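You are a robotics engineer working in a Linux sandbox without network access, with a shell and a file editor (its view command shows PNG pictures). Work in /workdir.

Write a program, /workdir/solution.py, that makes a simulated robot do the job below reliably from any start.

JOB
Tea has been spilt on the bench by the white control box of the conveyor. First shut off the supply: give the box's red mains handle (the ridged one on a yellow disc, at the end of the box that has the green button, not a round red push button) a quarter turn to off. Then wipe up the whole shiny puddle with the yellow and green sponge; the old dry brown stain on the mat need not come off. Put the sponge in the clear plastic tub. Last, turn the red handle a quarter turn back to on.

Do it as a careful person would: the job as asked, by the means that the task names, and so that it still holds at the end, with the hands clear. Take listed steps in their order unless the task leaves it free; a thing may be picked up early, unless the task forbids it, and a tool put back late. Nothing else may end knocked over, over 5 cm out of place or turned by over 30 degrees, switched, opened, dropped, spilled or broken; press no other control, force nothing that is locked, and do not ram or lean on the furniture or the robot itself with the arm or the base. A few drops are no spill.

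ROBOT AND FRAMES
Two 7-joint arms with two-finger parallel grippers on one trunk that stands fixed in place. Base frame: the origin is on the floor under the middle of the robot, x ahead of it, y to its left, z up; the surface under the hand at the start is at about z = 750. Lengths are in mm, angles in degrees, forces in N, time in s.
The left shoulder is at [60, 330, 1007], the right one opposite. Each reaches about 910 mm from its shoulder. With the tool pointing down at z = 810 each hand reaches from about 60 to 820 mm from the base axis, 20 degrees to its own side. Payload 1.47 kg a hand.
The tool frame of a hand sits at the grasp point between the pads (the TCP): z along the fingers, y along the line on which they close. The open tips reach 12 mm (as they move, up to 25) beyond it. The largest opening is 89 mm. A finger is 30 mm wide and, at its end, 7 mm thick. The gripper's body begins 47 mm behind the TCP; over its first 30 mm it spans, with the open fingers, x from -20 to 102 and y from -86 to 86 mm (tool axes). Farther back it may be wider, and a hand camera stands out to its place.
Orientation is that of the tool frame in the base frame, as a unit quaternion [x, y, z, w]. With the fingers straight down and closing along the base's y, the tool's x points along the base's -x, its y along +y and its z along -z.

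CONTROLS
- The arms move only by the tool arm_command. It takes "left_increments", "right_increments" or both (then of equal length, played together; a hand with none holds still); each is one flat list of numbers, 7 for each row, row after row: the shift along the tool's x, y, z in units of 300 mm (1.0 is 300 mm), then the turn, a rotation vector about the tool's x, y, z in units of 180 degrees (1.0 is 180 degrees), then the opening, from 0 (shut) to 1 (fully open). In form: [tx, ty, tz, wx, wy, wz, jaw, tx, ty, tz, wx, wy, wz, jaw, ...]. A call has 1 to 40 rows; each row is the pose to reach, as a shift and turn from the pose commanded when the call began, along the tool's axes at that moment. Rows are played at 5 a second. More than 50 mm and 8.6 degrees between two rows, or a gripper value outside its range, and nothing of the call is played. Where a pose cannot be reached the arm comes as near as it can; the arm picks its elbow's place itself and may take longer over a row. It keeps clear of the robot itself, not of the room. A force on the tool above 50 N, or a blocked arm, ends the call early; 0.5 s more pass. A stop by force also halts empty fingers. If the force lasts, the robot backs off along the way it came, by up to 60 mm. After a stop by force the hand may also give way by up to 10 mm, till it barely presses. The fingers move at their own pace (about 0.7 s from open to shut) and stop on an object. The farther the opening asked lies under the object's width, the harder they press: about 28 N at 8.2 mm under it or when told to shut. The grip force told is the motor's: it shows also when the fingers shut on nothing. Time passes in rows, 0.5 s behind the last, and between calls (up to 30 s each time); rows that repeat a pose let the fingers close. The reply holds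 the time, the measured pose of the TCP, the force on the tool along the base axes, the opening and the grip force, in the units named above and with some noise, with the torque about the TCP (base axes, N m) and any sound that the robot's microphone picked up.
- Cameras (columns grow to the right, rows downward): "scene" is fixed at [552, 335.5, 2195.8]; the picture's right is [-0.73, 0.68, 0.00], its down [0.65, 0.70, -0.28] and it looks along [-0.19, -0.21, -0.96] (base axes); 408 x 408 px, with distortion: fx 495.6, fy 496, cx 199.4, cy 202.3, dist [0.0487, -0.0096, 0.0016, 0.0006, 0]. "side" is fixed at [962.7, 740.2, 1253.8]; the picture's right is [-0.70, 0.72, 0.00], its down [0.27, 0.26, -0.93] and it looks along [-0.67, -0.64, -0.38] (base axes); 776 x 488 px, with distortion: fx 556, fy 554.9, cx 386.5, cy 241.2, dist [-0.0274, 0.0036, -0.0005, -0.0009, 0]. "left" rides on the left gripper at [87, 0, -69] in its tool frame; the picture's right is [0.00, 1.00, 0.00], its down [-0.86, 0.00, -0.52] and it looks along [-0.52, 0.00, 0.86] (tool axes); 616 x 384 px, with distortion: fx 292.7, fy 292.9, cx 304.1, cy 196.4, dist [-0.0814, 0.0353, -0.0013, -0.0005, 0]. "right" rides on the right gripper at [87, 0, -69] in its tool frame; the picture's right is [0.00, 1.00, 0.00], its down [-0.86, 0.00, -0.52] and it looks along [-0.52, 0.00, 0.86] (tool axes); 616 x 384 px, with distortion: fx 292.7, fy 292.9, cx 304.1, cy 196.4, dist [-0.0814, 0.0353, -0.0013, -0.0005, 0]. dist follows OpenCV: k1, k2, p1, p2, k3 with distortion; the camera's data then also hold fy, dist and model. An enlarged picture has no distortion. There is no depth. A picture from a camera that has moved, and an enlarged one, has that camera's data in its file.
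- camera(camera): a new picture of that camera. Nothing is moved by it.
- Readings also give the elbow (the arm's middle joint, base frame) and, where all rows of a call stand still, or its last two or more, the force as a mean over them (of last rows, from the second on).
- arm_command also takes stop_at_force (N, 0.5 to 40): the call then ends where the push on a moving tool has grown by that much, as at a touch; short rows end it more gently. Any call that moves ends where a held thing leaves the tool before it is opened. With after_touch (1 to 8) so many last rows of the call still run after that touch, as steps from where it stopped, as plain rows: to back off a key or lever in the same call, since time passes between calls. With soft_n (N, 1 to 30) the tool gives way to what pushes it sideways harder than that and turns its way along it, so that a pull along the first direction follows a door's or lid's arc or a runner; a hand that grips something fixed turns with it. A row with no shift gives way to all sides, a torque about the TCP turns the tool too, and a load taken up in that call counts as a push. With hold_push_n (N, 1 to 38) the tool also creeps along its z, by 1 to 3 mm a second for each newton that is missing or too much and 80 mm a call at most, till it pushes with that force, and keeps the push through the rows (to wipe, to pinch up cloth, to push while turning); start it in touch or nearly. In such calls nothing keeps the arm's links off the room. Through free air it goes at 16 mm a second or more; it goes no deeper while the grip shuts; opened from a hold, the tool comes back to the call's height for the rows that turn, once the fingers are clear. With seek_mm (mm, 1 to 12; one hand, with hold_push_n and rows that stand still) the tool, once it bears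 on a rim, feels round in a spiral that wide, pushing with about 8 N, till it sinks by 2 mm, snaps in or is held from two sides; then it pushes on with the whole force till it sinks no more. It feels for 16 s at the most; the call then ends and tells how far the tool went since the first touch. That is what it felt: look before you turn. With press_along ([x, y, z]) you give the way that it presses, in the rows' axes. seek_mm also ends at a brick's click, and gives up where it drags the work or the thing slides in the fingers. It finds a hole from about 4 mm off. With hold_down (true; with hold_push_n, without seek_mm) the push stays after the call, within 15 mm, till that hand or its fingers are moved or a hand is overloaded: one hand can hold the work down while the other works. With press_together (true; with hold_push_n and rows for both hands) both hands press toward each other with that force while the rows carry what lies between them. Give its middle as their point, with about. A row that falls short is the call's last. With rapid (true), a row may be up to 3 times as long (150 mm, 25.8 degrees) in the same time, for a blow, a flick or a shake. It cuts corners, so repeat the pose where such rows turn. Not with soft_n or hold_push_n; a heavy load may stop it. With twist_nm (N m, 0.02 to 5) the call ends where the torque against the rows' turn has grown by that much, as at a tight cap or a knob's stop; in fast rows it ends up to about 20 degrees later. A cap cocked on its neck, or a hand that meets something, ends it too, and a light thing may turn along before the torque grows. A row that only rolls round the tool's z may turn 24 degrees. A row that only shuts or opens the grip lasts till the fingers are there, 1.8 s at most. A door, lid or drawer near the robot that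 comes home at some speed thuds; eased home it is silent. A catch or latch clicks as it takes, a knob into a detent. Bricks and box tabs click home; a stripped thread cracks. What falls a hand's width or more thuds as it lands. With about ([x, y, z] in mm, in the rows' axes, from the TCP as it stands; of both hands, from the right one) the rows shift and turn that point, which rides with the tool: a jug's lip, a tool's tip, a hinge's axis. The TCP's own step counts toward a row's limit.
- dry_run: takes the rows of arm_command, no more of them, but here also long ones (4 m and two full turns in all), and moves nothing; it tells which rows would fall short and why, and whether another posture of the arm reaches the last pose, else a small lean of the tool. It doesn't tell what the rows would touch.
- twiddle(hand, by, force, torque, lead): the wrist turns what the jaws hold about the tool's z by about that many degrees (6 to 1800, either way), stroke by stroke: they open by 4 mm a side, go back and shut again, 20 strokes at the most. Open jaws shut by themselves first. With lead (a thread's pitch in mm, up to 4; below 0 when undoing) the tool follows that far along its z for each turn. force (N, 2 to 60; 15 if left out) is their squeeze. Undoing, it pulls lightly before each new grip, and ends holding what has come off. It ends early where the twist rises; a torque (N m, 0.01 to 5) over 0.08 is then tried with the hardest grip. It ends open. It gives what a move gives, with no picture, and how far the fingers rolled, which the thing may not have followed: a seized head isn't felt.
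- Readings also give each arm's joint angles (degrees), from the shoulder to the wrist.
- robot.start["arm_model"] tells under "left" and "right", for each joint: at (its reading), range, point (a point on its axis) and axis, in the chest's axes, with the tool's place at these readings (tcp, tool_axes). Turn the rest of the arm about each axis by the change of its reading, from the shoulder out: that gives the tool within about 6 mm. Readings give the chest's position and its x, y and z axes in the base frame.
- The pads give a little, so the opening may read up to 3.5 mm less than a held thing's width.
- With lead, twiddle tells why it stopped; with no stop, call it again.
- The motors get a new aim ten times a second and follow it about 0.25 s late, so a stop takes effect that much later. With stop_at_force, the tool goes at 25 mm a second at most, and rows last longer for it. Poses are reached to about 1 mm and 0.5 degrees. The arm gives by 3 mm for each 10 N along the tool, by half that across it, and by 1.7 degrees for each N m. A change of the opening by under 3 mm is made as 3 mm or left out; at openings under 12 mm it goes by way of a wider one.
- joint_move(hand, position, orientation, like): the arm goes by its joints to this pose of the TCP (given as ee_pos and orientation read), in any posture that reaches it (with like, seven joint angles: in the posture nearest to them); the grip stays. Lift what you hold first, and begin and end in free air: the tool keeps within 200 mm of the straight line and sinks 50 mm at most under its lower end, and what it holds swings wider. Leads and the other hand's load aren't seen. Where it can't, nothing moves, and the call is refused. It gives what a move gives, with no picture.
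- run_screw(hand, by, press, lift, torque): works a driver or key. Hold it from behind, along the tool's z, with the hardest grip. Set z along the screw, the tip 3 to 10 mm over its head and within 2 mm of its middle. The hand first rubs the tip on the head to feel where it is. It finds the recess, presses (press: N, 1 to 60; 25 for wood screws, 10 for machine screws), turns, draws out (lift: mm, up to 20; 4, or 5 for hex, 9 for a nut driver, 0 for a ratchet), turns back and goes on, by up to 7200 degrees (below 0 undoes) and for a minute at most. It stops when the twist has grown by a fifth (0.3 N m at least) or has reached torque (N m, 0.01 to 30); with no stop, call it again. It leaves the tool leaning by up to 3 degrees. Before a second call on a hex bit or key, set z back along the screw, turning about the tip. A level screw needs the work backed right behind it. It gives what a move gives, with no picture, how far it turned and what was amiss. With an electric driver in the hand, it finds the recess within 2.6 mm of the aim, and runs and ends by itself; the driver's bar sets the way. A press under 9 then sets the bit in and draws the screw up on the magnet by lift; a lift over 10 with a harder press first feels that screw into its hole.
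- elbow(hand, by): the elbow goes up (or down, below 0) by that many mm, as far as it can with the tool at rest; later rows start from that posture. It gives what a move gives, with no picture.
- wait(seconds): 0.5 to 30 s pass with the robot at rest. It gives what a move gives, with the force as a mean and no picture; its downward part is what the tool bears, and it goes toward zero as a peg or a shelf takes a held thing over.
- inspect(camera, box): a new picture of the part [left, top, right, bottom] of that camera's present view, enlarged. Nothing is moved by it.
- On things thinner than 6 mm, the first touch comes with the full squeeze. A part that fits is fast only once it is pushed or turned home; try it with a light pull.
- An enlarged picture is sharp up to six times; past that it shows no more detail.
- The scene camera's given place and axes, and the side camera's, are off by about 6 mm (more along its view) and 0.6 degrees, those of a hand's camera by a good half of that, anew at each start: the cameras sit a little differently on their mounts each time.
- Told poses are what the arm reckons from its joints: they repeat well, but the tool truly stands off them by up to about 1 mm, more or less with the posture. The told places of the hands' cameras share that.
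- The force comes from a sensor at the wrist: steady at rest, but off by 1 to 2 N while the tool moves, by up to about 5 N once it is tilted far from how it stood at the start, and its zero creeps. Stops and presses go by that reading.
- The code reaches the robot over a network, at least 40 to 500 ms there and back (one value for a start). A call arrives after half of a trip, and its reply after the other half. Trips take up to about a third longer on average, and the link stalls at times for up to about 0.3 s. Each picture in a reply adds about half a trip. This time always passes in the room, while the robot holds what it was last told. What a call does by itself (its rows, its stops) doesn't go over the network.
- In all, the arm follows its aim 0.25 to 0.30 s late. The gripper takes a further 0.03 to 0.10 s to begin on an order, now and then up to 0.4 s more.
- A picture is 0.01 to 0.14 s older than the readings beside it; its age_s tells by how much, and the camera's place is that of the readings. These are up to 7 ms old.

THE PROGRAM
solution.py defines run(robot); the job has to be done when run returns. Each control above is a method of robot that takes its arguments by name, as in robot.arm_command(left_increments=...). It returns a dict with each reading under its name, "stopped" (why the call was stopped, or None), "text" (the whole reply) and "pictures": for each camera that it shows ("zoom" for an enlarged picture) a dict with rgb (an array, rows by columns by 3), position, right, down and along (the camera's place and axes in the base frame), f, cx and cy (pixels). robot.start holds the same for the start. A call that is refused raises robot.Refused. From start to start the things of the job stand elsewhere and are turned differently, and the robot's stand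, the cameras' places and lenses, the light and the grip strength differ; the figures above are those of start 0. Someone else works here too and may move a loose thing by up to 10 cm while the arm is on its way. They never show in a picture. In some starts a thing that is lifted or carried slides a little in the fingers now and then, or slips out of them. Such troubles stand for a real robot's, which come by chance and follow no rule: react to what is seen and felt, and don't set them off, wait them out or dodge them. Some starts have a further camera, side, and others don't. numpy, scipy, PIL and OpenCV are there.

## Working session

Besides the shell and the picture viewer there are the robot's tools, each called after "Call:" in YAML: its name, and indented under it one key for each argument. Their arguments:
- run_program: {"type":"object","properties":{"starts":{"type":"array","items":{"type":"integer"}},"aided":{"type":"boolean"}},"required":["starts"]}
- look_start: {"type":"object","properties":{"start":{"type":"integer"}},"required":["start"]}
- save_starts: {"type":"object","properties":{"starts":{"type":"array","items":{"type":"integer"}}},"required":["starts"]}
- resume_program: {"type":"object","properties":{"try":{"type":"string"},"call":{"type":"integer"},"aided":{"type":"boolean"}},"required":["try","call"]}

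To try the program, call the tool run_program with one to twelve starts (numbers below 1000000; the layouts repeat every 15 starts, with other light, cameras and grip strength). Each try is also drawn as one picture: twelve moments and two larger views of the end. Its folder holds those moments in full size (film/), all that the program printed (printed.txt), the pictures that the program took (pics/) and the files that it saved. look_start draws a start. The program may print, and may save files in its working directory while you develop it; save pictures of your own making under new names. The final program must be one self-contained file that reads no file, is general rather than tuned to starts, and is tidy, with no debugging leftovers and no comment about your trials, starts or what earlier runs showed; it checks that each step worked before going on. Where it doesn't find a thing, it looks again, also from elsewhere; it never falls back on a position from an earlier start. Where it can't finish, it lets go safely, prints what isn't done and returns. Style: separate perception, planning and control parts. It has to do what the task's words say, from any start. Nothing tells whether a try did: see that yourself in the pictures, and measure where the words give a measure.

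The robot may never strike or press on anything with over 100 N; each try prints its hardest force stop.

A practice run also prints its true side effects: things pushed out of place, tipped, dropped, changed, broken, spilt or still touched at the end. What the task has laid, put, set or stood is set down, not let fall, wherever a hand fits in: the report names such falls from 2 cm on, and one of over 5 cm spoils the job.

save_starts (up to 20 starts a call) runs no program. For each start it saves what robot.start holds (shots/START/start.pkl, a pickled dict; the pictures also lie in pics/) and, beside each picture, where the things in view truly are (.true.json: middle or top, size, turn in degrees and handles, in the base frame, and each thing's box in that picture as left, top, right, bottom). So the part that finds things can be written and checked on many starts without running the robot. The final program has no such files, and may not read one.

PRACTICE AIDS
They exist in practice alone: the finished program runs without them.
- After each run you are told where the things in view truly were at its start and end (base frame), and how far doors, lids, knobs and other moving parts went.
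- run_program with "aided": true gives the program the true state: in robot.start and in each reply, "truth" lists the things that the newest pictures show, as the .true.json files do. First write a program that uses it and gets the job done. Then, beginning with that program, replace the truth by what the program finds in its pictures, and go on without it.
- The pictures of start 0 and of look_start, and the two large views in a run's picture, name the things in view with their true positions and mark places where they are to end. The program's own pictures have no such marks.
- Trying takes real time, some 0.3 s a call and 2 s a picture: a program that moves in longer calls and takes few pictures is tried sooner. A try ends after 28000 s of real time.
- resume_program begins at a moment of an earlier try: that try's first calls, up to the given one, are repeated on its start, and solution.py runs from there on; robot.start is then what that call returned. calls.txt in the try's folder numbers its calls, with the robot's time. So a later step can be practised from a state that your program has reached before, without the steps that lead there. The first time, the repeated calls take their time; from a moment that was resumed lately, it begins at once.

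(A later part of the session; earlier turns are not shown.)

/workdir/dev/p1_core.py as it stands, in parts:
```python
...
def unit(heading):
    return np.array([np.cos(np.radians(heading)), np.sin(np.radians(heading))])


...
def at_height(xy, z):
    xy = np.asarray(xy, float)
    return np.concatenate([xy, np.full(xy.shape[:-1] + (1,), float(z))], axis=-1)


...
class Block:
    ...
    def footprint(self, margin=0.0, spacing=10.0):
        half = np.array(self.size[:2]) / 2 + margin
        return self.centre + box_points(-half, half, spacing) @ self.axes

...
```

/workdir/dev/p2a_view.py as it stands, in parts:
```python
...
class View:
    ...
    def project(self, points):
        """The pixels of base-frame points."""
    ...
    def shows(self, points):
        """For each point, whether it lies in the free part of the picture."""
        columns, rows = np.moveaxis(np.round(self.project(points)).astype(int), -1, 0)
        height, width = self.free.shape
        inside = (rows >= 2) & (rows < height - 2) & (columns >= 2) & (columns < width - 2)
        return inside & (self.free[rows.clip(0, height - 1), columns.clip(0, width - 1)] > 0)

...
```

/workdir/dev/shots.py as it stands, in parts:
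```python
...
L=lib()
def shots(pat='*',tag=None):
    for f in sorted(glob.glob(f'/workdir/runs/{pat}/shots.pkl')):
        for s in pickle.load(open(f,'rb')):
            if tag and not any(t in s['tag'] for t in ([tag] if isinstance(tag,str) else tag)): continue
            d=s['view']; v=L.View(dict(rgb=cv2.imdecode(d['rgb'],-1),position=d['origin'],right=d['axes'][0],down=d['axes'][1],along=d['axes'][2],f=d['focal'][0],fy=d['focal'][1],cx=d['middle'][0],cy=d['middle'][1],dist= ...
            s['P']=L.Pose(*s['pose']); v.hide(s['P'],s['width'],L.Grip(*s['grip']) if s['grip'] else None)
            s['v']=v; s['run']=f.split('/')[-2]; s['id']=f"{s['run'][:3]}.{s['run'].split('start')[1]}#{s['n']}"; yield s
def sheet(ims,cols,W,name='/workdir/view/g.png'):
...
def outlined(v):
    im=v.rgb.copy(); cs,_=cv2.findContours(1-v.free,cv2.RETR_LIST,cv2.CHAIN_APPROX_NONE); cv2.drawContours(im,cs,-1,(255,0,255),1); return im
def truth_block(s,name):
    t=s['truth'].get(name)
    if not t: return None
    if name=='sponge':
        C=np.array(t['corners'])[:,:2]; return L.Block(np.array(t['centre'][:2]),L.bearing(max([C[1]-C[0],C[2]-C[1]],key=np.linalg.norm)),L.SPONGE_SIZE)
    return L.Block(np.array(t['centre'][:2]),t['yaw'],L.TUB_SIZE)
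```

View /workdir/view/g.png

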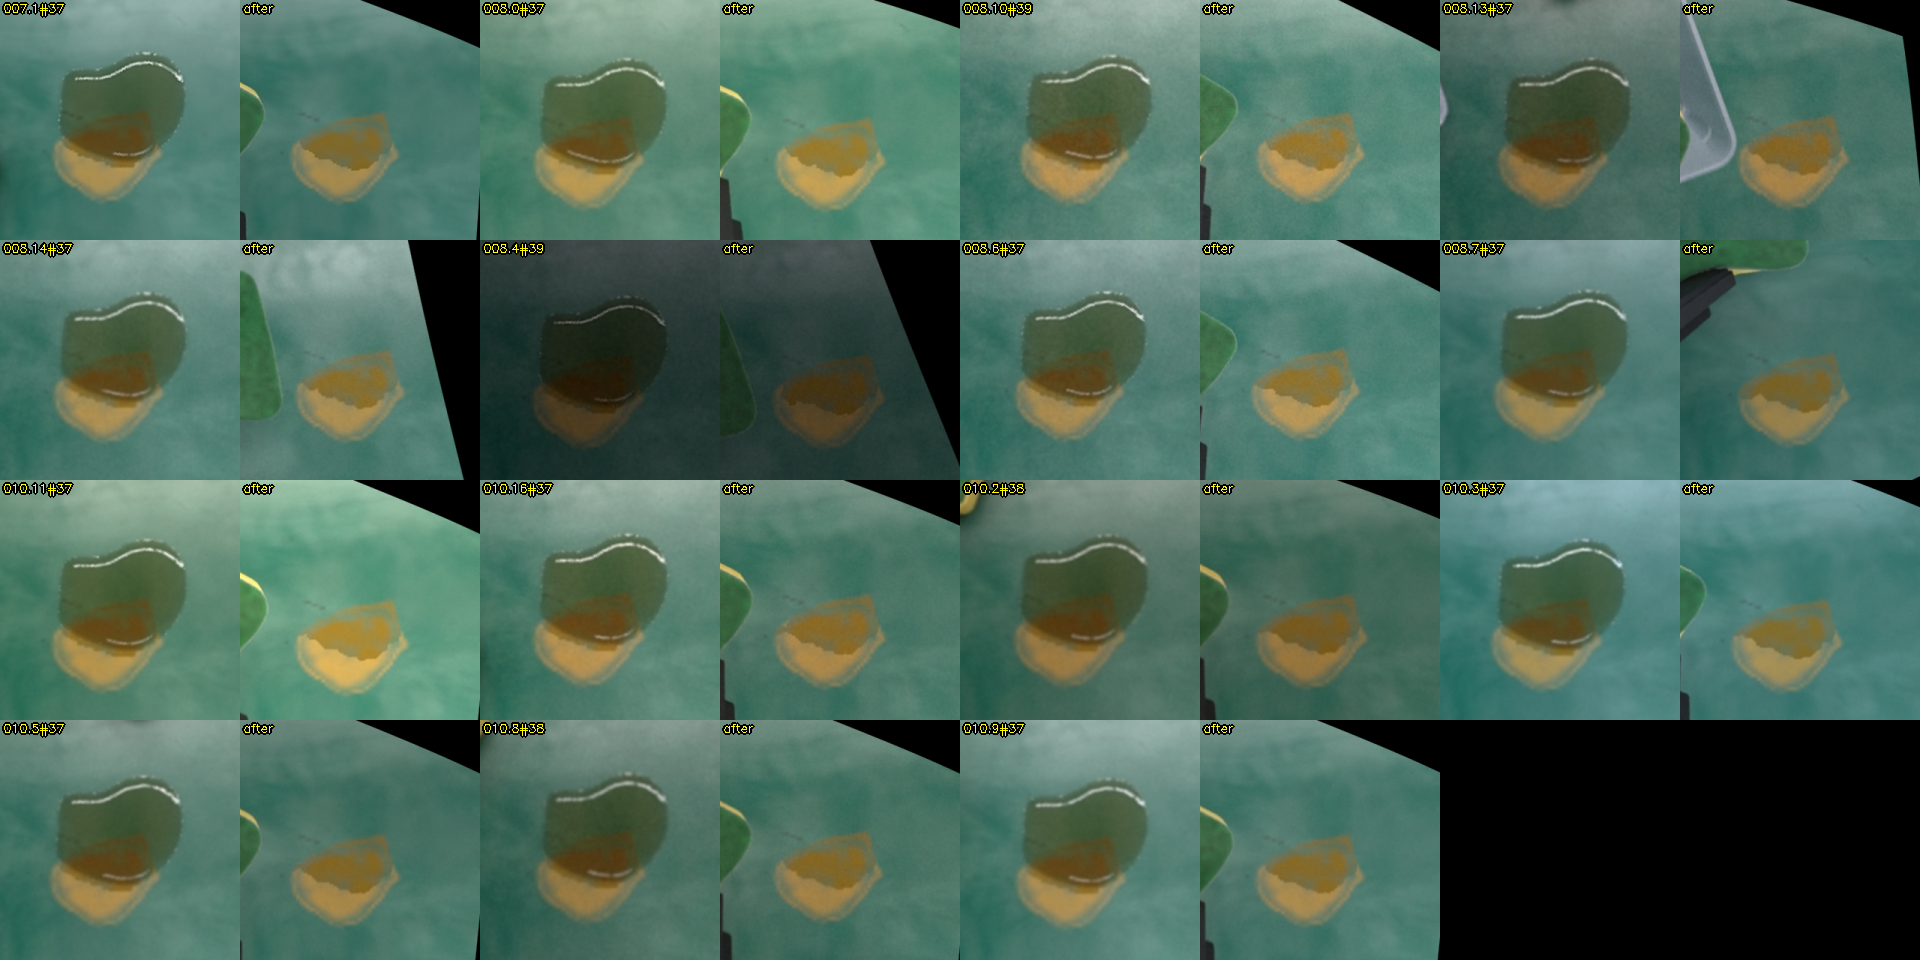

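```bash
cd /workdir/dev; cat > stats.py <<'E'
from shots import *
import collections
def chroma(rgb):
    l=np.log(rgb.astype(np.float32)+6)
    return np.stack([l[...,0]-l[...,1],l[...,2]-l[...,1],l[...,1]],-1)
def samp(v,P,c):
    ok=v.shows(P)
    if ok.mean()<0.9: return None
    p=np.round(v.project(P[ok])).astype(int); return c[p[:,1],p[:,0]]
D=collections.defaultdict(list)
for s in shots(tag=['view_of','loaded_view','grasp','hover']):
    v=s['v']; c=chroma(cv2.GaussianBlur(v.rgb.astype(np.float32),(0,0),1.0))
    teal=(c[...,0]<-0.25)&(c[...,1]>-0.35)&(c[...,1]<0.15)&(v.free>0)
    if teal.mean()<0.05: print('little mat',s['id'],s['tag'][-30:]); continue
    m=np.median(c[teal],0); D['matabs'].append(m[None]); r=c-m
    sw=np.array(s['truth']['belt mains switch']['centre'][:2]); pc=sw+[-47,178]
    before=not any(k in s['tag'] for k in('loaded','stow'))
    def add(n,P):
        x=samp(v,P,r)
        if x is not None: D[n].append(x)
    B=L.box_points
    if before and 'grasp' not in s['tag']:
        add('puddle',L.at_height(pc+B((12,-25),(22,25),2),750)); add('puddle/stain',L.at_height(pc+B((-13,-10),(-7,15),2),750))
    if 'loaded' in s['tag']:
        add('wiped',L.at_height(pc+B((12,-25),(30,25),2),750)); add('damp stain',L.at_height(pc+B((-20,-10),(-7,15),2),750))
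    if 'grasp' not in s['tag']: add('stain',L.at_height(pc+B((-45,5),(-38,20),2),750))
    add('mat near',L.at_height(pc+B((-90,-80),(-70,60),5),750)); add('mat box side',L.at_height(pc+B((-60,-95),(120,-70),5),750))
    sp=truth_block(s,'sponge')
    if sp and not s['grip']:
        add('sponge' if 'stow' not in s['tag'] else 'sponge in tub',L.at_height(sp.footprint(-10,3),782))
    tb=truth_block(s,'clear plastic tub')
    if tb and before: add('tub mid',L.at_height(tb.footprint(-35,5),780)); 
    add('panel',L.at_height(sw+B((30,-10),(50,10),3),805))
    add('green',L.at_height(sw+[0,-65]+B((-4,-4),(4,4),2),818))
    add('red',L.at_height(sw+[0,-120]+B((-4,-4),(4,4),2),818))
    add('floor',L.at_height(sw+B((-260,0),(-200,300),10),750))
np.set_printoptions(precision=2,suppress=True,linewidth=150)
for k,x in D.items():
    M=np.array([np.median(a,0) for a in x]); A=np.vstack(x)
    print(f'{k:14s} n={len(x):3d} med-of-img min/med/max  a',np.percentile(M[:,0],[0,50,100]),'b',np.percentile(M[:,1],[0,50,100]),'l',np.percentile(M[:,2],[0,50,100]),'| px 2/98 a',np.percentile(A[:,0],[2,98]),'b',np.percentile(A[:,1],[2,98]))
E
python stats.py
```

```text
matabs         n=218 med-of-img min/med/max  a [-0.69 -0.55 -0.39] b [-0.2  -0.13 -0.04] l [3.74 4.72 5.06] | px 2/98 a [-0.64 -0.45] b [-0.2  -0.05]
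puddle         n= 88 med-of-img min/med/max  a [-0.01  0.22  0.49] b [-0.43 -0.31 -0.07] l [-0.54 -0.27  0.01] | px 2/98 a [-0.07  0.46] b [-0.43 -0.05]
puddle/stain   n= 90 med-of-img min/med/max  a [0.52 0.74 0.95] b [-0.85 -0.64  0.  ] l [-0.7  -0.48  0.2 ] | px 2/98 a [0.46 0.98] b [-0.89 -0.35]
stain          n=124 med-of-img min/med/max  a [0.56 0.74 0.88] b [-0.68 -0.41 -0.28] l [0.03 0.17 0.41] | px 2/98 a [0.57 0.85] b [-0.68 -0.25]
mat near       n= 70 med-of-img min/med/max  a [-0.12  0.06  0.16] b [-0.02  0.01  0.03] l [-0.09  0.05  0.24] | px 2/98 a [-0.29  0.2 ] b [-0.03  0.04]
mat box side   n= 83 med-of-img min/med/max  a [-0.06  0.18  0.32] b [-0.01  0.03  0.06] l [-0.09  0.12  0.34] | px 2/98 a [-0.1   0.39] b [-0.01  0.08]
sponge         n=105 med-of-img min/med/max  a [-0.23 -0.09  0.18] b [-0.37 -0.3  -0.19] l [-0.24  0.07  0.29] | px 2/98 a [-0.23  0.16] b [-0.38 -0.19]
panel          n= 55 med-of-img min/med/max  a [0.47 0.58 0.68] b [0.05 0.11 0.19] l [0.68 0.91 1.01] | px 2/98 a [0.5  0.68] b [0.05 0.15]
green          n= 41 med-of-img min/med/max  a [-0.64 -0.43  0.11] b [-0.56 -0.5  -0.21] l [0.45 0.62 0.8 ] | px 2/98 a [-0.59  0.37] b [-0.55 -0.02]
red            n= 34 med-of-img min/med/max  a [0.85 1.64 1.82] b [-0.02  0.07  0.14] l [-0.43 -0.27  0.47] | px 2/98 a [0.7  1.86] b [0.01 0.14]
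floor          n=  8 med-of-img min/med/max  a [0.49 0.54 0.57] b [0.07 0.13 0.14] l [-0.22 -0.02  0.37] | px 2/98 a [0.46 0.58] b [0.06 0.16]
tub mid        n= 43 med-of-img min/med/max  a [0.35 0.44 0.55] b [0.12 0.15 0.17] l [0.05 0.27 0.4 ] | px 2/98 a [0.35 0.56] b [0.12 0.18]
wiped          n= 15 med-of-img min/med/max  a [-0.07 -0.02  0.07] b [-0.01 -0.    0.01] l [-0.04  0.    0.05] | px 2/98 a [-0.14  0.13] b [-0.02  0.02]
damp stain     n= 15 med-of-img min/med/max  a [0.54 0.63 0.69] b [-0.66 -0.59 -0.31] l [-0.12 -0.08 -0.03] | px 2/98 a [0.35 0.74] b [-0.81 -0.12]
sponge in tub  n= 28 med-of-img min/med/max  a [-0.27 -0.08 -0.04] b [-0.39 -0.35 -0.33] l [-0.21 -0.08 -0.04] | px 2/98 a [-0.29  0.06] b [-0.42 -0.27]
```

```bash
cd /workdir/dev; python - <<'E'
from shots import *
ims=[]
for r in ('008_start4','010_start3','010_start5','010_start12','008_start14'):
    S=list(shots(r))
    pick=[[s for s in S if 'locate_sponge' in s['tag']][0],[s for s in S if s['tag'].endswith('grasp>look') or 'grasp' in s['tag']][0],[s for s in S if 'grasp' in s['tag']][1]]+[s for s in S if 'loaded_view' in s['tag']][:1]
    while len(pick)<4: pick.append(pick[-1])
    ims+=[(outlined(s['v']),s['id']) for s in pick]
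sheet(ims,4,480)
E
```

```text
(no output)
```

View /workdir/view/g.png

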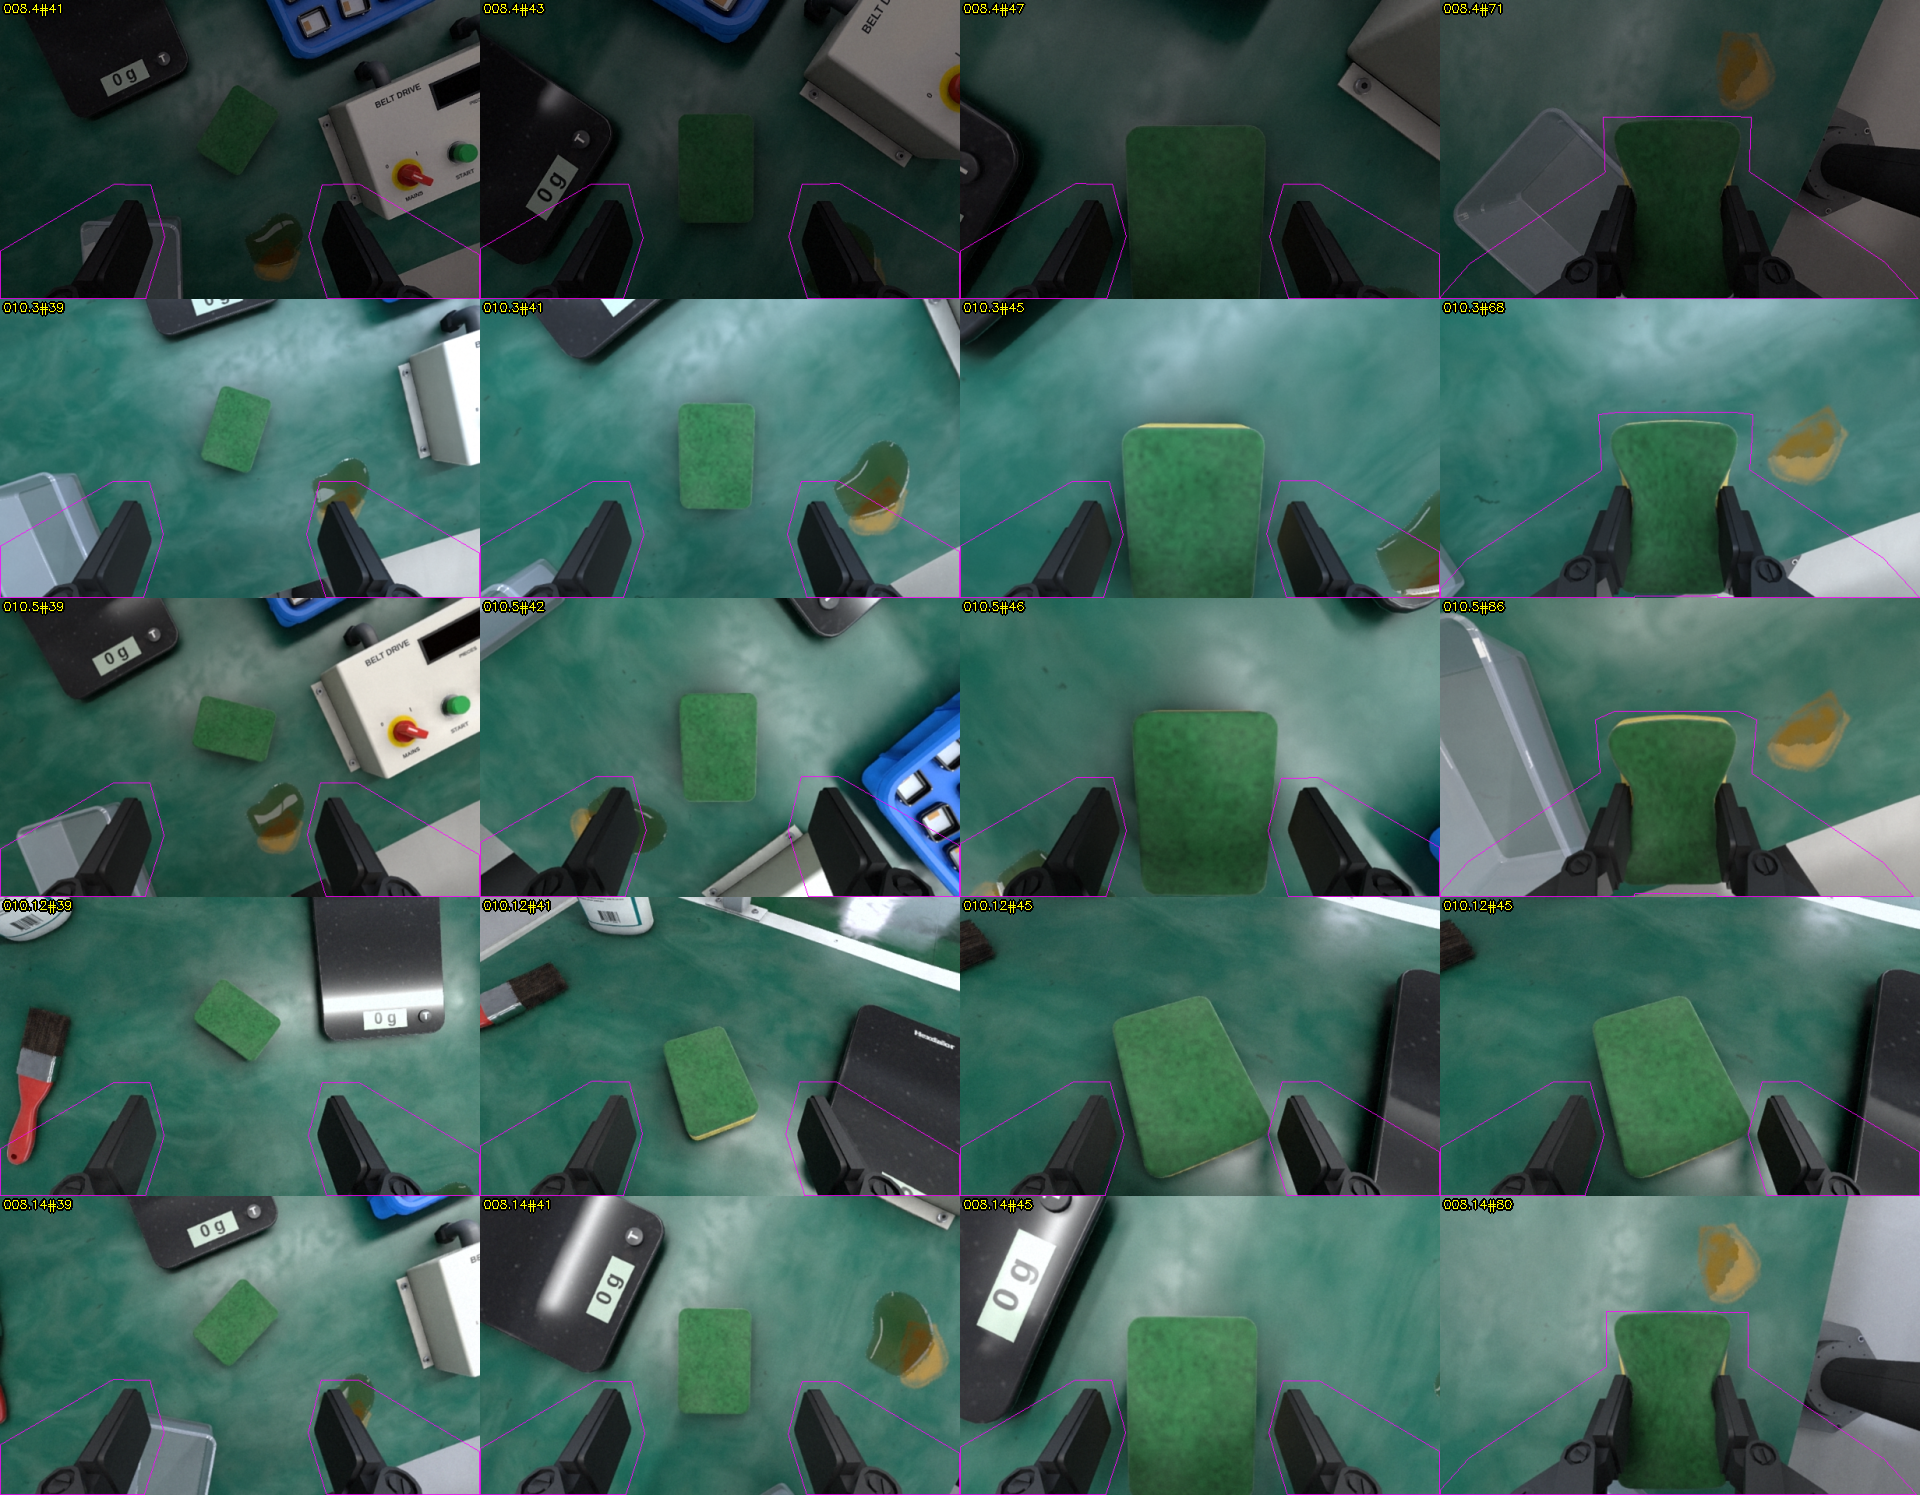

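```bash
cd /workdir/dev; cat > stats2.py <<'E'
from shots import *
import collections
def chroma(rgb):
    l=np.log(rgb.astype(np.float32)+4)
    return np.stack([l[...,0]-l[...,1],l[...,2]-l[...,1],l[...,1]],-1)
def samp(v,P,c):
    ok=v.shows(P)
    if ok.mean()<0.9: return None
    p=np.round(v.project(P[ok])).astype(int); return c[p[:,1],p[:,0]]
D=collections.defaultdict(list); B=L.box_points
for s in shots(tag=['view_of','grasp']):
    v=s['v']; c=chroma(cv2.GaussianBlur(v.rgb.astype(np.float32),(0,0),1.0))
    y=0.2*c[...,0]-c[...,1]; y0=np.median(y[v.free>0]); y=y-y0
    teal=(c[...,0]<-0.25)&(abs(y)<0.08)&(v.free>0)
    a20=np.percentile(c[...,0][teal],15); l0=np.median(c[...,2][teal])
    f=np.dstack([c[...,0],c[...,0]-a20,y,c[...,2]-l0])
    sw=np.array(s['truth']['belt mains switch']['centre'][:2]); pc=sw+[-47,178]
    def add(n,P):
        x=samp(v,P,f)
        if x is not None: D[n].append(x)
    if 'stow' not in s['tag'] and not s['id'].startswith('010.9#5'): add('puddle',L.at_height(pc+B((12,-25),(22,25),2),750))
    sp=truth_block(s,'sponge')
    if sp: add('sponge',L.at_height(sp.footprint(-10,3),782))
    D['mat'].append(f[teal][::50])
    add('stain',L.at_height(pc+B((-45,5),(-38,20),2),750))
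    add('green',L.at_height(sw+[0,-65]+B((-4,-4),(4,4),2),818))
    add('panel',L.at_height(sw+B((30,-10),(50,10),3),805))
    r=np.array([L.unit(a) for a in range(0,360,10)])
    add('ring',L.at_height(sw+17.5*r,805)); add('hub',L.at_height(sw+8*r,815))
np.set_printoptions(precision=2,suppress=True,linewidth=170)
for k,x in D.items():
    M=np.array([np.median(a,0) for a in x])
    print(f'{k:8s} n={len(x):3d}',*[f'{n} {np.percentile(M[:,i],[0,5,50,95,100])}' for i,n in enumerate(('a','a20','y','l'))])
E
python stats2.py
```

```text
puddle   n= 96 a [-0.68 -0.62 -0.34 -0.18 -0.13] a20 [0.18 0.2  0.42 0.66 0.82] y [0.17 0.32 0.38 0.43 0.46] l [-0.56 -0.54 -0.28 -0.07  0.01]
sponge   n=133 a [-0.81 -0.74 -0.64 -0.51 -0.42] a20 [-0.02  0.03  0.15  0.31  0.44] y [0.24 0.26 0.3  0.36 0.39] l [-0.25 -0.15  0.03  0.21  0.3 ]
mat      n=189 a [-0.72 -0.65 -0.57 -0.47 -0.44] a20 [0.14 0.18 0.23 0.29 0.36] y [-0.02 -0.01  0.    0.01  0.02] l [-0.01 -0.   -0.    0.    0.01]
stain    n=117 a [0.09 0.13 0.19 0.25 0.28] a20 [0.85 0.87 1.01 1.08 1.23] y [0.44 0.49 0.56 0.82 0.86] l [0.02 0.1  0.18 0.38 0.42]
green    n= 41 a [-1.27 -1.18 -1.03 -0.56 -0.45] a20 [-0.43 -0.35 -0.18  0.24  0.36] y [0.25 0.29 0.41 0.43 0.44] l [0.45 0.57 0.62 0.71 0.81]
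panel    n= 55 a [-0.07 -0.01  0.    0.05  0.08] a20 [0.69 0.75 0.83 0.89 1.02] y [-0.09 -0.03  0.01  0.04  0.07] l [0.68 0.72 0.92 0.98 1.03]
ring     n= 56 a [0.03 0.05 0.13 0.2  0.21] a20 [0.82 0.86 0.96 1.05 1.17] y [0.16 0.23 0.5  1.25 1.53] l [0.42 0.59 0.68 0.77 0.81]
hub      n= 56 a [0.49 0.74 0.99 1.24 1.32] a20 [1.26 1.52 1.8  2.08 2.29] y [0.18 0.24 0.32 0.51 0.85] l [-0.78 -0.7  -0.41 -0.04  0.14]
```

```bash
cd /workdir/dev; python - <<'E'
from shots import *
ims=[]
S=list(shots(tag='locate_tub'))
S=[s for s in S if 'stow' not in s['tag']][::1]+[s for s in S if 'stow' in s['tag']][:3]+list(shots(tag='hover_over'))[:3]
import random; random.seed(1)
S=S[0:32:3]+S[-6:-5]+S[-3:]
def crop(s):
    v=s['v']; c=truth_block(s,'clear plastic tub').centre
    g=np.stack(np.meshgrid(np.arange(160,-160,-1.5),np.arange(160,-160,-1.5),indexing='ij'),-1)+c
    P=L.at_height(g,806); p=v.project(P).astype(np.float32)
    im=cv2.remap(v.rgb,p,None,cv2.INTER_LINEAR); return im,v.shows(P)
for s in S:
    im,seen=crop(s); l=np.log(cv2.GaussianBlur(im.astype(np.float32),(0,0),0.8)+4); a=l[...,0]-l[...,1]; b=l[...,2]-l[...,1]; y=0.2*a-b; y-=np.median(y[seen])
    ims+=[(np.clip(im*(110/np.median(im[seen][:,1])),0,255)*np.where(seen,1,.6)[...,None],s['id']),(np.clip(128-y*1200,0,255)*seen,'y'),(np.clip(230+a*300,0,255)*seen,'a')]
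sheet(ims,9,213)
E
```

```text
(no output)
```

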